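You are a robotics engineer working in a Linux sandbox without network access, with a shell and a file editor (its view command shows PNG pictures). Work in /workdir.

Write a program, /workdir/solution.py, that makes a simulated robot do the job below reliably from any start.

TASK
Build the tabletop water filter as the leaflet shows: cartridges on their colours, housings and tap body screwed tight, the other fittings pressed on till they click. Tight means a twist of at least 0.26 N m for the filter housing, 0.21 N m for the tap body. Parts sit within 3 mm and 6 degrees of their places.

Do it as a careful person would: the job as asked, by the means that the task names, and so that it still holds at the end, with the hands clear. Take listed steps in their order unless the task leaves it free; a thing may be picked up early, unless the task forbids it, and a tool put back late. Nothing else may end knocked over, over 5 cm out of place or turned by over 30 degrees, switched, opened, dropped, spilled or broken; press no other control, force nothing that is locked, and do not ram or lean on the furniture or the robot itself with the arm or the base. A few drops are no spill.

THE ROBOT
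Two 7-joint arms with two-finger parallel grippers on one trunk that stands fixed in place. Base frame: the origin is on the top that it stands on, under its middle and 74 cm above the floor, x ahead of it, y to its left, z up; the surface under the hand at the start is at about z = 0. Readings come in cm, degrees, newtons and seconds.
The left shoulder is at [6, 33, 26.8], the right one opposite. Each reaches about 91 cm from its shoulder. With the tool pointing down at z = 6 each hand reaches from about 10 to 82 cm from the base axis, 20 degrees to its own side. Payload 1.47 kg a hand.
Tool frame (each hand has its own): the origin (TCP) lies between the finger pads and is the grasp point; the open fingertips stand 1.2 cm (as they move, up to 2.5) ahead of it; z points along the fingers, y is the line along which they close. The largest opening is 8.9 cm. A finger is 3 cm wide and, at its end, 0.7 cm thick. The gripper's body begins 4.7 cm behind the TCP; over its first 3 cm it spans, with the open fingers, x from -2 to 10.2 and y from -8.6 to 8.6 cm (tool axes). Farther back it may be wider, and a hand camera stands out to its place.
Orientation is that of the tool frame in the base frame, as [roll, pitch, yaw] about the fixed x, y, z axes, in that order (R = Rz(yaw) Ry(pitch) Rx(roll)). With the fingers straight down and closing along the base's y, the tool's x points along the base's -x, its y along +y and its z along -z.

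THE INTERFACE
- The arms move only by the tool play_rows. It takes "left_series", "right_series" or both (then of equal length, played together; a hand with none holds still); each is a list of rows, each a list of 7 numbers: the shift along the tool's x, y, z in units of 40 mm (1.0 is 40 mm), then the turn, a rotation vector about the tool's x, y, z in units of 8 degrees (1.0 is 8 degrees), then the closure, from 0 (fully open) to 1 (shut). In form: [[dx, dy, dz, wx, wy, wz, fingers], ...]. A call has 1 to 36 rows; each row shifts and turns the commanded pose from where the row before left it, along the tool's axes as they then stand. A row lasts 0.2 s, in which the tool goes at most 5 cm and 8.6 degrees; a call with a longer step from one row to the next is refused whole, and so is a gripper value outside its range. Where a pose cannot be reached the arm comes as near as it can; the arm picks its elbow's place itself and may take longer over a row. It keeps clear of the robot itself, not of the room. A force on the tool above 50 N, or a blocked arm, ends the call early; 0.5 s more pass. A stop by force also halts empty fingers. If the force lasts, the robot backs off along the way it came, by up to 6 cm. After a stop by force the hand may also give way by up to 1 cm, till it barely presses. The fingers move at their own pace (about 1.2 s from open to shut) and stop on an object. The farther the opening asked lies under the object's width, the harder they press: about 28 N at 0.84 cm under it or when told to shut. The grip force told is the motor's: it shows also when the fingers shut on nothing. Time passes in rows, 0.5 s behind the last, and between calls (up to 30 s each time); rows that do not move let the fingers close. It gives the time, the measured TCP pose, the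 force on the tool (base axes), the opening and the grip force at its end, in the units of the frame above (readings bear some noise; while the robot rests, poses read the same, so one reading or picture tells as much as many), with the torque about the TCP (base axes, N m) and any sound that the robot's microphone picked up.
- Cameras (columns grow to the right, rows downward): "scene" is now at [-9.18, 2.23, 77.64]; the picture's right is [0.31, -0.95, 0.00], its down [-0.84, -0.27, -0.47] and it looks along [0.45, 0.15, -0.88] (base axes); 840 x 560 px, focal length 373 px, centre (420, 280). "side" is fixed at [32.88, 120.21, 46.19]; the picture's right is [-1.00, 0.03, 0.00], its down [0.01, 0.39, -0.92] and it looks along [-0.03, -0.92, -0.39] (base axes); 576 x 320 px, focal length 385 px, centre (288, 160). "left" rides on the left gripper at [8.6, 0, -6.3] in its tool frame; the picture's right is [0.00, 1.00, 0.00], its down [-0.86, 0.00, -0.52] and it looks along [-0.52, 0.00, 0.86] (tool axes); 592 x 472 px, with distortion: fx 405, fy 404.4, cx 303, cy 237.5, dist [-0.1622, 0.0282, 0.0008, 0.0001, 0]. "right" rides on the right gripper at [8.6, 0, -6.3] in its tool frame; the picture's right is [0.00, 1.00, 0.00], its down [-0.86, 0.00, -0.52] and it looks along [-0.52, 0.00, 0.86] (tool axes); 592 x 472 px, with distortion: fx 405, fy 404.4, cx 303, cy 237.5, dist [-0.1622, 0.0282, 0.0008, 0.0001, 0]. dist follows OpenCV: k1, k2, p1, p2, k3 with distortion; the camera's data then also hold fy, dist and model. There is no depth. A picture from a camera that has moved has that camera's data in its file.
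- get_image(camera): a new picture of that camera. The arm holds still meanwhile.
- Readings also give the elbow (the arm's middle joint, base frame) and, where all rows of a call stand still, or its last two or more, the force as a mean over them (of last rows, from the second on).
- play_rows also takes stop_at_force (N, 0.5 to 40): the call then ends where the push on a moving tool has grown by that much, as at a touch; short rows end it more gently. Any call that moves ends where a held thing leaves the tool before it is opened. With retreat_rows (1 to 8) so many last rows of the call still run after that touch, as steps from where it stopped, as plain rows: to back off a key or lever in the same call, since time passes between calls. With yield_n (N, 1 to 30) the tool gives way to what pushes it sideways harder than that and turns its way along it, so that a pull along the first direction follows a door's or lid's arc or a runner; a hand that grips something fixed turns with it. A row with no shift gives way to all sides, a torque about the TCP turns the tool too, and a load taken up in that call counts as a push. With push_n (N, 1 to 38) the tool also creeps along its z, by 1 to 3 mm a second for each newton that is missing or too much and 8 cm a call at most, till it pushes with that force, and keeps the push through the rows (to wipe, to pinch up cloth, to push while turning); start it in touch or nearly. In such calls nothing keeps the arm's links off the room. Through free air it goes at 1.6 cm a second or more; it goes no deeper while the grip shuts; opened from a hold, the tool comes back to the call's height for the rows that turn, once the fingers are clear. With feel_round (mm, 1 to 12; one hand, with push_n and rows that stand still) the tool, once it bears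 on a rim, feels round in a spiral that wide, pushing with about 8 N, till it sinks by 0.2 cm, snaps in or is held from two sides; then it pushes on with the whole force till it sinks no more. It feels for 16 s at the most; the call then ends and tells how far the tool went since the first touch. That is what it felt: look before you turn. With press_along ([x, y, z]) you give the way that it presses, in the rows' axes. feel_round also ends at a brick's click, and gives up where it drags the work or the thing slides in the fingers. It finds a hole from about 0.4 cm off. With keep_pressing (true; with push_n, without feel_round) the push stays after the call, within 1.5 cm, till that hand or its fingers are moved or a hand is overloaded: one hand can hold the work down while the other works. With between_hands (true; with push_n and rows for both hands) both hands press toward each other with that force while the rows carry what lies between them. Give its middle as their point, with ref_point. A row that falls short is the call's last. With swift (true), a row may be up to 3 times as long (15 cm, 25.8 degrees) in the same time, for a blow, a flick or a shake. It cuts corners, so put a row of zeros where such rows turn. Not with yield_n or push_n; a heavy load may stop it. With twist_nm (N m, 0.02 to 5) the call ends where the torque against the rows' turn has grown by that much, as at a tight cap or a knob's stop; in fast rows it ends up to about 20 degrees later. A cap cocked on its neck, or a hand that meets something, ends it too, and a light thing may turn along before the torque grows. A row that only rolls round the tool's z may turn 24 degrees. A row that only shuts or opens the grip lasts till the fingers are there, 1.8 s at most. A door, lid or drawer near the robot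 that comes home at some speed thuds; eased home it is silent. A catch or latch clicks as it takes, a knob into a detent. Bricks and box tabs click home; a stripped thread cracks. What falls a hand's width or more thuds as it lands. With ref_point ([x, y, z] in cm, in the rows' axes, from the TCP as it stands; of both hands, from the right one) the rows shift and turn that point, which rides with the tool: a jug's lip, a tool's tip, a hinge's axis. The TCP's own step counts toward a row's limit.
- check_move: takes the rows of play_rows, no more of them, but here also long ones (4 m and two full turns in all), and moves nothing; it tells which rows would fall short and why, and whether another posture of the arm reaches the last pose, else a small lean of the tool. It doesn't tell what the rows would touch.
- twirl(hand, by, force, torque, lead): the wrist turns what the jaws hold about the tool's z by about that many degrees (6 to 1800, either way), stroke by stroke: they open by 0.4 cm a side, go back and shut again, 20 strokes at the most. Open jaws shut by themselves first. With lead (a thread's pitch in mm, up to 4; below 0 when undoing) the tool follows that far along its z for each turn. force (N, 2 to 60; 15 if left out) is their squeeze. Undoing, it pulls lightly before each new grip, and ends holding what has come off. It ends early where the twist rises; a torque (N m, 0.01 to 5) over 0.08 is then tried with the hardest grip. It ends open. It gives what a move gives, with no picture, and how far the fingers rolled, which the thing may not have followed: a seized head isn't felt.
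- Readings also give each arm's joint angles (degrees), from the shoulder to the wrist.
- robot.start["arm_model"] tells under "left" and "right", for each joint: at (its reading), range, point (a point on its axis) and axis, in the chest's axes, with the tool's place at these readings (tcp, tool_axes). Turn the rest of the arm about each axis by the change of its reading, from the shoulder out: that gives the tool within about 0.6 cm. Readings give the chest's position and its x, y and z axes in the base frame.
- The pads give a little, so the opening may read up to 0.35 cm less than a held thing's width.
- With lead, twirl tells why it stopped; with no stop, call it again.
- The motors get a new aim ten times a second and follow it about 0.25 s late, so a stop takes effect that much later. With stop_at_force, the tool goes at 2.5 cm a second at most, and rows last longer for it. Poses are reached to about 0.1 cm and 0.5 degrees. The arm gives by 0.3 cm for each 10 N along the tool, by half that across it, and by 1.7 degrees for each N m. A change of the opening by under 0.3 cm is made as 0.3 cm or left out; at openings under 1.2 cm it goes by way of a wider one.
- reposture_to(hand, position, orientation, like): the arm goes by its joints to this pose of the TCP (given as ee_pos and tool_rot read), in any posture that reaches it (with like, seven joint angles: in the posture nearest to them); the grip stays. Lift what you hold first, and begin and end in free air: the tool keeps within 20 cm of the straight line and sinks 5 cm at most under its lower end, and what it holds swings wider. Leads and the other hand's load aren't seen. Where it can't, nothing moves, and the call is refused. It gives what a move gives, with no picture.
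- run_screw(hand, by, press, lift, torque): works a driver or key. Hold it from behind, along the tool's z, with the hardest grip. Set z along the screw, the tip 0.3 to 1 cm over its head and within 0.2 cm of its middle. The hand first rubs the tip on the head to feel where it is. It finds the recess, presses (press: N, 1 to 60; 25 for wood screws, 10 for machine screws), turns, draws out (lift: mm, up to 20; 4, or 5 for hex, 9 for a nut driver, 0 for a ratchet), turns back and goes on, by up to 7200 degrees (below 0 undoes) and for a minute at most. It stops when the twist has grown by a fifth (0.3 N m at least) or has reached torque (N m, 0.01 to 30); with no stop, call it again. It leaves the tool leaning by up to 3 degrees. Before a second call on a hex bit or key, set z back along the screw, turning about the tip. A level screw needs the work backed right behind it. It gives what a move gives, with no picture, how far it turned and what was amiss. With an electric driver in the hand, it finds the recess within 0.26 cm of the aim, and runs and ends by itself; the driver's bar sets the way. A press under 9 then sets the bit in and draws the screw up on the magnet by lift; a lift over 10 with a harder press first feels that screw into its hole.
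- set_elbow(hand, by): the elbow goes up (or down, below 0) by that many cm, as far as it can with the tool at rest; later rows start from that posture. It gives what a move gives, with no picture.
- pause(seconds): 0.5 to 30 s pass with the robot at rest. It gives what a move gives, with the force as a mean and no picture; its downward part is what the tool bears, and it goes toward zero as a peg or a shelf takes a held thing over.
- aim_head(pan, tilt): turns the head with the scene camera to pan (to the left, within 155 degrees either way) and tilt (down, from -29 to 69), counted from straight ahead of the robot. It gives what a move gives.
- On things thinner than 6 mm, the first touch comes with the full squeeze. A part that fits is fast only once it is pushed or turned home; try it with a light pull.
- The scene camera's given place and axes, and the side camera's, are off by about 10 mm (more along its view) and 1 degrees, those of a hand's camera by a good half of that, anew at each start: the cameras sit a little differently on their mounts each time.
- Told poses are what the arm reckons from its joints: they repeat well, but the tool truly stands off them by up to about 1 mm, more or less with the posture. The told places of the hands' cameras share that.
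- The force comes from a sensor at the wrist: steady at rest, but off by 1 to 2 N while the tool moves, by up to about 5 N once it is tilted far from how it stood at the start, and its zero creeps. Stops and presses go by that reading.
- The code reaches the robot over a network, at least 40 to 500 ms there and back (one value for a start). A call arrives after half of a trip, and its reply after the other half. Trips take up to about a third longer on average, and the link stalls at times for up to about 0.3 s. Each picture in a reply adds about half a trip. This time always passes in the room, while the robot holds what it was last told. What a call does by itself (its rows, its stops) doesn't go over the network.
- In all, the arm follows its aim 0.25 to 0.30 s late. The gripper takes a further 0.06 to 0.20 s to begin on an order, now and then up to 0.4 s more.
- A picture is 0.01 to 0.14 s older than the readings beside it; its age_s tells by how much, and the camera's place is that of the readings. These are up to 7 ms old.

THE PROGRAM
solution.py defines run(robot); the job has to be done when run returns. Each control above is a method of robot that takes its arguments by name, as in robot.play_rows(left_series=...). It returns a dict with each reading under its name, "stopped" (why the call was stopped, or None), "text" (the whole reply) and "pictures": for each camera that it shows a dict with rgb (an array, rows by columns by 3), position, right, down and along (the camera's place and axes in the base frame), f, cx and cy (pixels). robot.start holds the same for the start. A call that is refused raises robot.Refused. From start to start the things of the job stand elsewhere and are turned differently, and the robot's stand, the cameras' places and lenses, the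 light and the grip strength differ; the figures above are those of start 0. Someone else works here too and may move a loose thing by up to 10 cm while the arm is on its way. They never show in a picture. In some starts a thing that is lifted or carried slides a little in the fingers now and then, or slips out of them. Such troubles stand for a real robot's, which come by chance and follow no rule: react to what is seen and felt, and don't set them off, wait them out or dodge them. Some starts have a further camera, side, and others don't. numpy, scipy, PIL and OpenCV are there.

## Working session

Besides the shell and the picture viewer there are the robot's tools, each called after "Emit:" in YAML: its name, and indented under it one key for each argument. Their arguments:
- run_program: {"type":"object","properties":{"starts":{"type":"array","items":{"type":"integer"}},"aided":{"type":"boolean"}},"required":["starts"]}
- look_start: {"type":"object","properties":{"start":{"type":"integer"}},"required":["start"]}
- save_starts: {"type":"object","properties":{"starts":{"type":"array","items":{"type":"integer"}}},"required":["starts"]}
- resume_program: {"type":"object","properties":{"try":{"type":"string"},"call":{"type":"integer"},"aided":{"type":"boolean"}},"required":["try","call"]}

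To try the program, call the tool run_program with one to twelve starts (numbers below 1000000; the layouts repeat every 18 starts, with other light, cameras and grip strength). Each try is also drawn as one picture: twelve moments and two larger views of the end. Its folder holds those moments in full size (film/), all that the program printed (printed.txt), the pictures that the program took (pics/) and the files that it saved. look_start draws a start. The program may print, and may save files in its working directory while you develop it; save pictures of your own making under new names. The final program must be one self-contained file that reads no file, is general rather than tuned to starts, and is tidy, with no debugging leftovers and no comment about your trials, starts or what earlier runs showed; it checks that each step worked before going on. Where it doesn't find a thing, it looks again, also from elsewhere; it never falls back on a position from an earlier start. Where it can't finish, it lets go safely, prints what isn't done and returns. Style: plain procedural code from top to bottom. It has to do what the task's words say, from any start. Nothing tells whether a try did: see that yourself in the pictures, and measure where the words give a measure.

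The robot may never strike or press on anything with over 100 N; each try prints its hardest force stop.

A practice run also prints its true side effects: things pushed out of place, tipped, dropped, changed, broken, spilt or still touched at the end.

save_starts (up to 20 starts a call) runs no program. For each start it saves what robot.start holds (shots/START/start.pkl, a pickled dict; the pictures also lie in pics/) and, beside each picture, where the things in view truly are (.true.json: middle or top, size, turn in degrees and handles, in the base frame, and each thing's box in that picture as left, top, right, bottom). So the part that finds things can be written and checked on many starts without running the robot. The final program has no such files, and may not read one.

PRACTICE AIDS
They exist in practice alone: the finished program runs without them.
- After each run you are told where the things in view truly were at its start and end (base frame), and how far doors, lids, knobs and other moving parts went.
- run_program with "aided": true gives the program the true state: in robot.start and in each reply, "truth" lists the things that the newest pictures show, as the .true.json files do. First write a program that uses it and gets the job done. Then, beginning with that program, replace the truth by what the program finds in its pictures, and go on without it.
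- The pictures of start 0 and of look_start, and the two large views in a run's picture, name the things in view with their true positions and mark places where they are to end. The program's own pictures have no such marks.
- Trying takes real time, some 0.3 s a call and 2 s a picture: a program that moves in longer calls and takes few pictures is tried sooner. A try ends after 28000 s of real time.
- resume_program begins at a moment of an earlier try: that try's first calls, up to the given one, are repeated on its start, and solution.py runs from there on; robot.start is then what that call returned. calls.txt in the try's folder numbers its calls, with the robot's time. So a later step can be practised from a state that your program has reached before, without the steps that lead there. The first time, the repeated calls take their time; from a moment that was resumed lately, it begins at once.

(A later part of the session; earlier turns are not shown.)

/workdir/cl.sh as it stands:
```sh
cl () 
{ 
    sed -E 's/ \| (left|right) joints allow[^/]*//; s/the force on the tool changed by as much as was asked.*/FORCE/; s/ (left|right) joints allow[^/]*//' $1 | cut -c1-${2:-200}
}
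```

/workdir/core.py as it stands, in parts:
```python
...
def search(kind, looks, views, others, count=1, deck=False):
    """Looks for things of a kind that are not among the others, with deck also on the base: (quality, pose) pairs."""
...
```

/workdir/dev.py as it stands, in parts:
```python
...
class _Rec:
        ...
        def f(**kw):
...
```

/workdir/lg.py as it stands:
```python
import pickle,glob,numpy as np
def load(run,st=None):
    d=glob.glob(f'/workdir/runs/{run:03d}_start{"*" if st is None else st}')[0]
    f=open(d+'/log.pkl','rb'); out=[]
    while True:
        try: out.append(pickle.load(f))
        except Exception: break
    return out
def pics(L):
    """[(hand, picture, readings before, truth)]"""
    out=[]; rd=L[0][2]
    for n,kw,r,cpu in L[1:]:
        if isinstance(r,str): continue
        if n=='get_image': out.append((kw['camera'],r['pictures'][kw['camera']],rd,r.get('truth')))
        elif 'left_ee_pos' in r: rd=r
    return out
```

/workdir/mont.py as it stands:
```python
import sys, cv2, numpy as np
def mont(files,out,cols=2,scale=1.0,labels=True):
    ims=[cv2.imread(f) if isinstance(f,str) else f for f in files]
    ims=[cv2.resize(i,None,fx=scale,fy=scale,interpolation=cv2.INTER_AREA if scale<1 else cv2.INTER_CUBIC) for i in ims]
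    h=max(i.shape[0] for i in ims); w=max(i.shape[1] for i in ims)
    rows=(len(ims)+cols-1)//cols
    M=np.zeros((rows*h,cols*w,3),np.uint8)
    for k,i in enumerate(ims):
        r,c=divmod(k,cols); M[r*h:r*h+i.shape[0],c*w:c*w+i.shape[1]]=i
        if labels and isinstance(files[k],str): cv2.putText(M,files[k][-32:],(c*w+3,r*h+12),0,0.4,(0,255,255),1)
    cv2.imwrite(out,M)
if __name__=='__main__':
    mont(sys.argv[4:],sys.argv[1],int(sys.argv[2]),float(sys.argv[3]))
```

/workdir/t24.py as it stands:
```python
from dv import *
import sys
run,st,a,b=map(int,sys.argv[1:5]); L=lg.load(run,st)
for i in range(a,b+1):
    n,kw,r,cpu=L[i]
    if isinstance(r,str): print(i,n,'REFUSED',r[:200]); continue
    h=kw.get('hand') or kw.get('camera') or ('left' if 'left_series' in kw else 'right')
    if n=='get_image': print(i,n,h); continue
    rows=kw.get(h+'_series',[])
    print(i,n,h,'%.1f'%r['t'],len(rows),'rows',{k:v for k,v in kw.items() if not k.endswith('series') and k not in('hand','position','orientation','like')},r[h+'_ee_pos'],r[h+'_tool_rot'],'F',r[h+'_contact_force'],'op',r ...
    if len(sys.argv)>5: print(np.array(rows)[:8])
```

View /workdir/v/a.jpg

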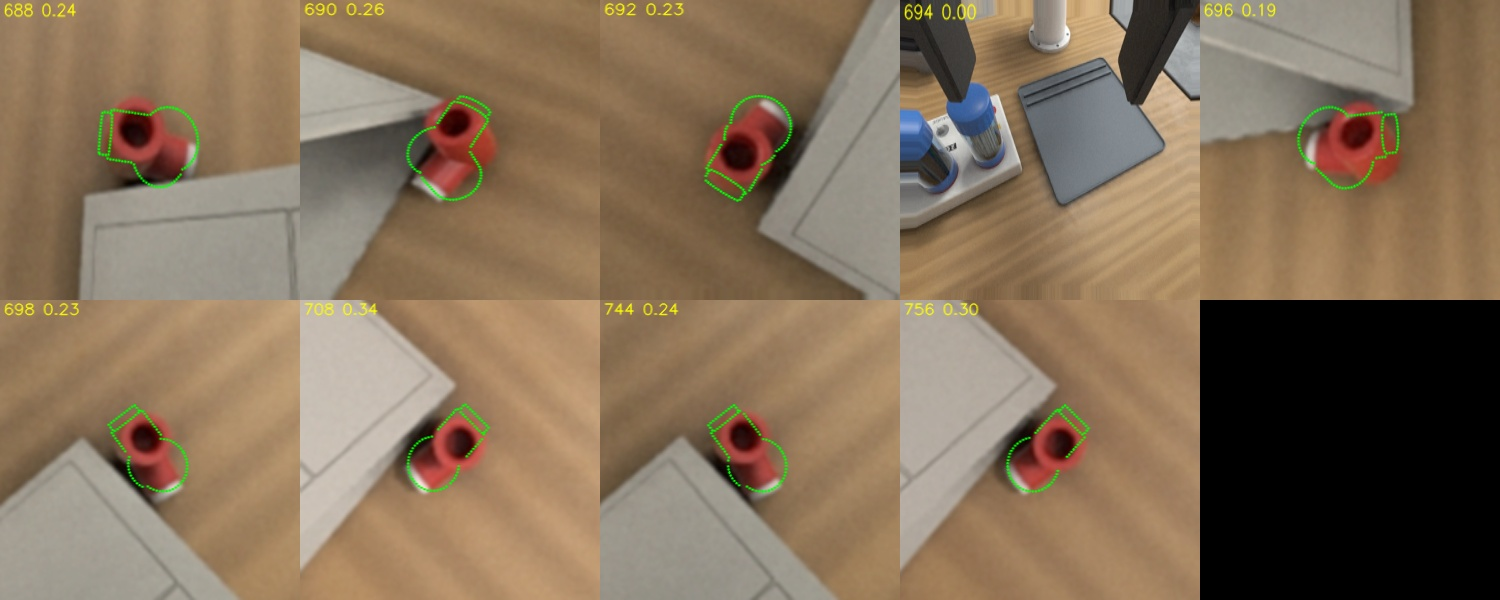

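```bash
cd /workdir; . ./cl.sh; n() { cl runs/017_start$1/notes.txt 165 | grep -E '^[0-9]' | awk -v a=$2 -v b=$3 '$1>=a && $1<=b' | grep -vE ' (base|finds) ' | cut -c1-150; echo; }; n 28 210 232; n 51 360 385; n 28 721 745; python3 - <<'E'
from mont import mont
import glob
F=[f for f in sorted(glob.glob('runs/017_start28/o/*')) if 212<int(f.split('/')[-1][:4])<230 or 721<int(f.split('/')[-1][:4])<735]+[f for f in sorted(glob.glob('runs/017_start51/o/*')) if 362<int(f.split('/')[-1][:4])<380]
mont(F[:9],'v/a.jpg',3,.65)
E
```

```text
211 467 stroke housing 95.5 1087.1 0.77 [0.09 -0.24 -0.08] [-0.10 1.20 1.90 0.51 -0.28 -0.20] True
212 468 twist 0.28 -15.7 
213 469 twist 0.40 -16.5 
217 473 after housing 0.65 [-0.02 0.02 0.07 0.23 0.33 0.44] true [0.01 -0.03 0.30 0 -51.0]
217 473 PLAN housing left False 20.0 70.0 5.60 0.80 [38.4 27.6 3.30]
219 477 see housing 0.48 [-0.10 -0.16 -0.03 -0.30 0.32 0.02] 1
220 479 down housing 5.75 [-1.95 0.02 -5.41 0.17 -0.08 -0.01] stopped in row 4 (left hand): FORCE
220 479 TROUBLE the fingers met something beside the housing/ stopped in row 4 (left hand): FORCE
221 480 PLAN housing right False 20.3 70.0 5.60 0.80 [38.3 27.7 3.40]
230 499 see housing 0.58 [0.06 -0.19 0.09 -0.09 -0.13 -0.04] 1
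231 504 down housing 0.08 [-0.08 -0.05 -0.06 -0.09 0.20 -0.04] None
232 506 grip housing 5.56 27.6

363 738 see drip well 0.50 [0.02 0.03 -0.02 0 0.02 -0.10] 1
364 741 down drip well -0.12 [-0.10 0.05 0.08 0.13 0.12 0.13] None
365 743 grip drip well 5.61 28.0
370 752 held drip well 0.31 [-0.05 -0.01 -0.01 -0.05 0.09 -0.51] | 0.39 [0.20 -0.01 -0.35 0.24 -10.2 -0.12]
372 754 held drip well 0.35 [0 0 0.02 0.03 -0.02 0.11] | 0.33 [0.11 0 0.11 0.05 -1.27 -0.33]
373 756 set drip well 0.97
373 756 TROUBLE the spot for the drip well is not free/ stopped in row 6 (right hand): FORCE
377 760 held drip well 0.36 [0 0 0 0.01 -0.07 -0.02] | 0.33 [0.12 0 0.08 -0.01 -0.99 -0.37]
378 763 set drip well 1.00
380 765 PLAN drip well right True 0 0.01 6.60 0.80 [46.8 9.30 0]
382 770 see drip well 0.45 [0.32 -0.09 0.01 -0.01 -0.06 -0.54] 1
383 773 down drip well -0.01 [-0.07 0.03 0.01 -0.14 -0.19 -0.20] None
384 775 grip drip well 6.60 27.2

721 1514 PLAN red elbow left False 25.6 24.0 3.40 0.80 [19.7 -1.43 0.81]
728 1543 see red elbow 0.56 [-0.09 0.16 -0.07 2.62 -2.48 23.3] 1
728 1543 MOVED the red elbow lies differently
728 1543 PLAN red elbow left False 38.8 35.0 1.80 0.80 [19.8 -1.49 0.93]
730 1549 see red elbow 0.60 [0.02 -0.01 0.08 -0.14 0.18 0.11] 1
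731 1552 down red elbow -0.01 [0.01 -0.05 0.05 0.17 0.11 0.26] None
732 1554 grip red elbow 1.80 28.4
734 1558 held red elbow 0.43 [-0.10 -0.01 0.04 0.03 0.16 -0.24] | 0.68 [-0.59 0.02 0.68 -0.11 0.23 -0.74]
736 1560 held red elbow 0.68 [0 0 0 0 0 -0.01] | 0.68 [0.03 0 0.12 0.09 -2.56 0.02]
737 1564 set red elbow -0.07
739 1566 PLAN red elbow right True 0 0.05 1.80 0.80 [18.3 -1.20 0.01]
```

View /workdir/v/a.jpg

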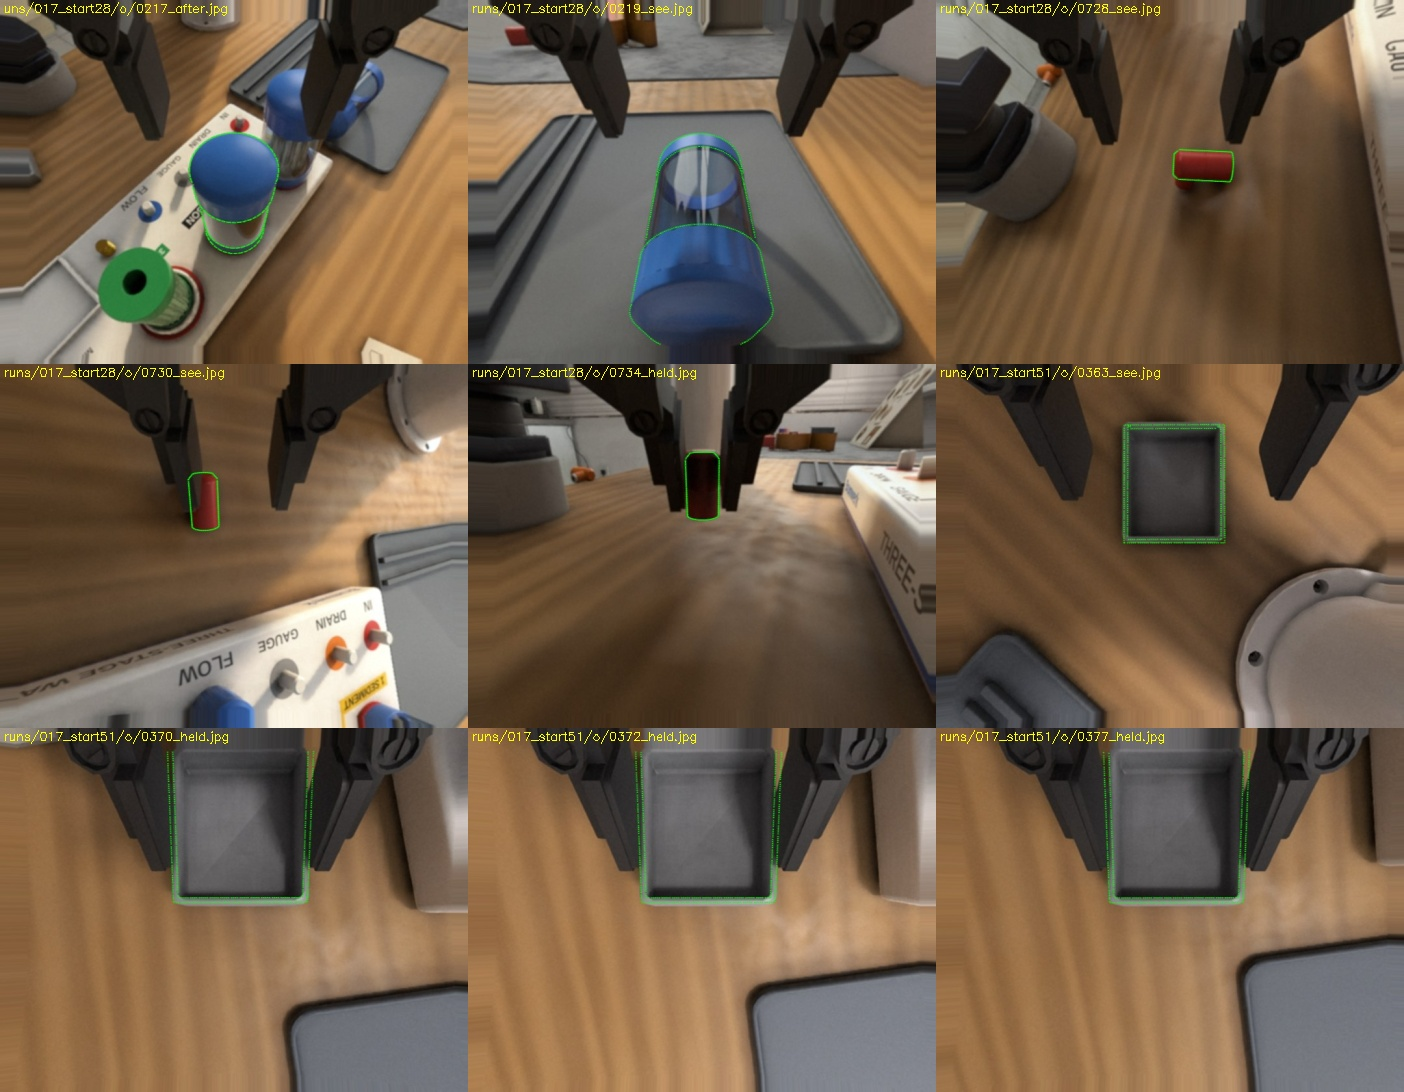

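```bash
cd /workdir; python3 t24.py 17 28 219 221 | cut -c1-200; cat > t74.py <<'E'
import re,glob
for f in sorted(glob.glob('runs/01[14567]_start*/notes.txt')):
    if '016_start33' in f: continue
    Ls=[l.rstrip() for l in open(f) if re.match(r'\d',l)]
    for i,l in enumerate(Ls):
        m=re.match(r'(\d+) \d+ held (.*?) ([\d.]+) \[(.*?)\] \| ([\d.]+) \[(.*?)\]',l)
        if m and float(m[5])>1.15*float(m[3])+.02:
            nxt=next((x for x in Ls[i:i+8] if re.search(' (touch|set) ',x)),'')
            print(f[5:16].replace('_start','/').strip('/n'),m[1],m[2][:9],m[3],m[5],m[6],'->',' '.join(re.sub(r'\[.*','',nxt).split()[2::][::-1][:1]),nxt.split()[2] if nxt else '')
E
python3 t74.py
```

```text
219 get_image left
220 play_rows left 478.9 16 rows {'stop_at_force': 6} [38.12, 24.39, 9.68] [-179.8, 20.4, -92.5] F [0.0, -0.3, 0.5] op 7.24 0.0  stopped in row 4 (left hand): the force on the tool changed by as much
221 play_rows left 479.9 1 rows {} [38.13, 24.41, 14.0] [-179.7, 20.4, -92.5] F [0.2, -0.2, 0.4] op 7.24 0.1  
011/23 293 drip well 0.33 0.44 -0.18 -0.01 0.20 0.29 -2.35 0.01 -> 0.01 set
011/23 308 drip well 0.23 0.29 -0.11 -0.05 0.06 0.04 -3.40 -0.03 -> 0.30 touch
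011/23 436 drip grid 0.14 0.41 -0.22 -0.01 0.47 0.14 -17.1 0.63 -> 0.32 set
011/23 606 flow knob 0.34 0.59 -0.01 0.01 -0.08 -0.16 -20.9 -0.09 -> 0.05 set
011/23 619 flow knob 0.09 0.21 -0.60 -0.01 0.06 0.04 -6.35 0.14 -> -0.09 set
011/23 621 flow knob 0.21 0.48 0.09 0 -0.57 -0.04 25.5 0.06 -> -0.09 set
011/23 634 flow knob 0.29 0.50 -0.10 0 -0.31 0.16 17.1 -0.59 -> -0.08 set
011/23 647 flow knob 0.30 0.50 -0.32 0 -0.27 0.13 15.7 -0.26 -> -0.10 set
011/23 660 flow knob 0.28 0.38 -0.56 0.02 -0.08 -0.19 9.88 -0.27 -> -0.08 set
011/23 662 flow knob 0.56 0.73 0.27 -0.01 -0.41 -0.15 8.05 0.76 -> -0.08 set
011/23 675 flow knob 0.01 0.46 -0.51 -0.01 -0.20 -0.03 13.4 0.30 -> -0.09 set
011/23 688 flow knob 0.01 0.35 -0.66 -0.01 0.07 0.09 -3.79 0.28 -> -0.10 set
011/23 690 flow knob 0.32 0.49 0.24 0.01 -0.68 0.13 18.6 -0.45 -> -0.10 set
011/23 703 flow knob 0.28 0.49 -0.33 0 -0.27 0.01 15.8 0.09 -> -0.09 set
011/23 719 flow knob 0.28 0.50 -0.13 0 -0.30 -0.52 18.6 1.52 -> -0.08 set
011/23 740 flow knob 0.50 0.61 -0.03 0 -0.32 -0.04 11.5 0.12 -> 0.02 set
011/23 983 gauge 0.13 0.23 0.06 0 0.40 0.07 15.1 -0.16 -> -0.44 set
011/23 996 gauge 0.08 0.25 0.27 0.01 -0.23 0.47 13.4 -1.18 -> -0.38 set
011/23 1009 gauge 0.11 0.18 0.21 0.03 -0.33 0.26 18.6 -0.82 -> -0.45 set
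011/23 1034 gauge 0.11 0.24 0.28 0 -0.29 -0.17 13.6 0.40 -> -0.36 set
011/23 1047 gauge 0.09 0.17 -0.15 -0.01 0.27 -0.27 14.6 0.83 -> -0.40 set
011/23 1061 gauge 0.10 0.24 0.23 0 -0.29 0.29 13.4 -0.64 -> -0.38 set
011/23 1074 gauge 0.08 0.27 -0.17 -0.02 0.18 -0.01 14.5 -0.11 -> -0.13 set
011/23 1076 gauge 0.28 0.35 -0.58 0.02 0.15 -0.24 -11.4 -0.43 -> -0.13 set
011/23 1078 gauge 0.33 0.42 0.60 0.01 -0.73 -0.29 -4.66 -0.08 -> -0.13 set
011/23 1090 gauge 0.11 0.18 0.01 0 -0.20 0.41 14.9 -1.12 -> -0.37 set
011/23 1092 gauge 0.13 0.20 -0.08 -0.04 -0.02 -0.60 -4.14 2.01 -> -0.37 set
011/23 1103 gauge 0.11 0.15 -0.08 0.03 -0.07 0.03 3.35 -0.32 -> -0.43 set
011/23 1120 spout 0.44 0.60 0.12 -0.03 1.52 -0.55 -3.07 -4.54 -> -0.32 touch
011/24 79 ring 0.43 0.52 -0.20 0.08 -0.08 -2.81 -8.31 -2.02 -> -0.20 set
011/24 493 flow knob 0.40 0.56 -0.07 0 0.14 0.03 -4.19 0.25 -> 1.06 touch
011/24 554 gauge 0.26 0.49 -0.18 0 0.08 0.46 4.68 -0.63 -> 0.09 touch
011/25 344 tap body 0.45 0.54 -0.17 -0.03 0.32 0.11 1.37 0.09 -> -0.37 set
011/25 435 flow knob 0.46 0.57 -0.08 0 0.12 0.11 -3.44 0.83 -> 1.02 touch
014/31 49 ring 0.54 0.74 -0.15 0.19 -0.20 4.38 -10.0 3.75 -> 0.03 touch
014/41 290 mineral c 0.32 0.41 0.02 -0.01 0.36 0.03 4.27 0.10 -> -0.01 set
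014/41 417 tap body 0.28 0.45 -0.07 0.03 0.01 -0.40 23.6 0.74 -> 0.96 set
014/41 419 tap body 0.43 0.62 -0.33 -0.02 0.14 0.27 16.6 -0.68 -> 0.96 set
014/42 56 ring 0.08 0.45 -0.26 0.04 -0.19 4.16 -3.27 -0.04 -> -0.13 set
014/42 273 drip well 0.30 0.41 -0.17 0.01 0.08 0.23 -4.08 -0.14 -> 0.34 touch
014/42 351 drip grid 0.19 0.29 -1.29 0.14 0.24 0.19 -4.51 -0.61 -> 0.92 set
014/42 356 drip grid 0.21 0.31 -1.82 0.16 0.82 -0.09 -16.5 -0.30 -> -0.06 set
014/44 260 drip well 0.30 0.37 -0.20 0.01 0.27 -0.11 -1.55 0 -> 0.40 touch
016/29 425 flow knob 0.34 0.54 -0.34 0.01 0.36 -0.11 -4.21 -0.82 -> 0.95 touch
016/29 544 gauge 0.47 0.76 0.42 -0.03 -0.43 -0.17 -0.68 -0.73 -> -0.17 touch
016/35 64 ring 0.12 0.68 -0.78 -0.50 0.53 -0.65 -15.5 -1.76 -> 0.01 touch
016/35 85 ring 0.10 0.71 -0.40 0.20 -0.29 -2.39 2.22 2.69 -> -0.03 touch
016/35 281 housing 0.53 0.65 0.15 0.02 0.25 -0.02 13.9 0.84 -> 0.76 set
016/35 411 mineral c 0.35 0.60 0.19 0 0.69 -0.03 16.0 0.41 -> 0.37 set
016/35 586 flow knob 0.40 0.67 -0.48 -0.01 0.81 0.06 -6.82 0.43 -> 0.59 touch
016/35 724 spout 0.45 0.66 0.05 -0.05 -0.18 -0.14 6.31 -1.27 -> 1.01 touch
016/67 388 flow knob 0.40 0.65 -0.45 -0.03 0.61 0.12 -9.42 1.04 -> 0.70 touch
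016/67 536 spout 0.60 0.72 0.09 -0.04 0.57 0.11 -0.09 -2.53 -> 0.74 touch
017/28 99 ring 0.52 0.62 0.35 -0.08 -0.17 1.25 -9.52 -0.46 -> -0.01 touch
017/28 734 red elbow 0.43 0.68 -0.59 0.02 0.68 -0.11 0.23 -0.74 -> -0.07 set
017/51 186 green car 0.28 0.52 -0.09 -0.01 -0.45 0.04 -4.44 0.65 -> 0.32 set
017/51 370 drip well 0.31 0.39 0.20 -0.01 -0.35 0.24 -10.2 -0.12 -> 0.97 set
017/51 592 flow knob 0.47 0.61 0.03 0 0.08 0.03 -3.64 0.16 -> 1.26 touch
017/51 813 spout 0.27 0.40 0.15 -0.03 -0.18 -0.96 -5.54 -1.12 -> 1.49 touch
017/51 851 spout 0.64 0.77 0.21 -0.01 -0.53 -0.11 0.14 0.05 -> 1.97 touch
017/51 858 spout 0.30 0.41 -0.12 -0.01 1.49 -0.30 -5.20 -1.91 -> -0.74 set
017/51 893 spout 0.43 0.53 0.15 0.06 -0.24 -0.25 -0.68 -2.46 -> 1.37 touch
017/60 87 ring 0.07 0.49 -0.47 -0.03 -0.10 3.19 -2.58 -1.24 -> 0.02 touch
017/60 353 mineral c 0.29 0.36 -0.12 0.02 0.38 -0.05 3.35 -0.69 -> -0.18 set
017/60 355 mineral c 0.36 0.44 0.07 -0.02 0.02 0.03 2.71 0.61 -> -0.18 set
017/60 538 flow knob 0.48 0.59 0.03 0 0.09 0.02 -3.93 0.03 -> 1.26 touch
017/85 326 drip well 0.27 0.37 -0.23 0.02 -0.19 0.87 -0.09 -2.30 -> 0.33 touch
017/85 401 tap body 0.32 0.50 -0.03 0 0.18 0 -4.05 -0.16 -> 0.10 set
017/85 489 flow knob 0.52 0.69 -0.05 -0.01 0.11 -0.09 -3.19 -0.39 -> 1.29 touch
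```

```bash
cd /workdir; python3 - <<'E'
import lg,numpy as np
L=lg.load(17,28)
print(L[218][2]['left_ee_pos'],L[218][2]['left_tool_rot'],L[218][2]['left_contact_force'])
print(np.round(L[220][1]['left_series'][:5],2)); print('\n'.join(l for l in L[220][2]['text'].split('\n') if not l.startswith(('right','chest','head'))))
E
```

```text
[38.34, 24.42, 10.21] [-179.9, 20.0, -93.0] [-0.1, -0.5, 0.7]
[[-0.    0.05  0.   -0.03 -0.04 -0.05  0.19]
 [ 0.04  0.    0.11  0.    0.    0.    0.19]
 [ 0.04  0.    0.11  0.    0.    0.    0.19]
 [ 0.04  0.    0.11  0.    0.    0.    0.19]
 [ 0.04  0.    0.11  0.    0.    0.    0.19]]
t: 478.9
left_ee_pos: [38.12, 24.39, 9.68]
left_tool_rot: [-179.8, 20.4, -92.5]
left_contact_force: [0.0, -0.3, 0.5]
left_torque: [0.02, 0.01, 0.02]
left_opening: 7.24
left_gripper_force: 0.0
left_joint angles: [18.3, -7.4, 6.8, 148.9, -24.1, 49.0, -49.9]
left_elbow: [7.2, 32.01, 56.51]
left joints allow a turn about the tool's z of: [120.0, -230.0]
stopped in row 4 (left hand): the force on the tool changed by as much as was asked; the commanded pose now lies on the row's line, as far along as the tool got
```

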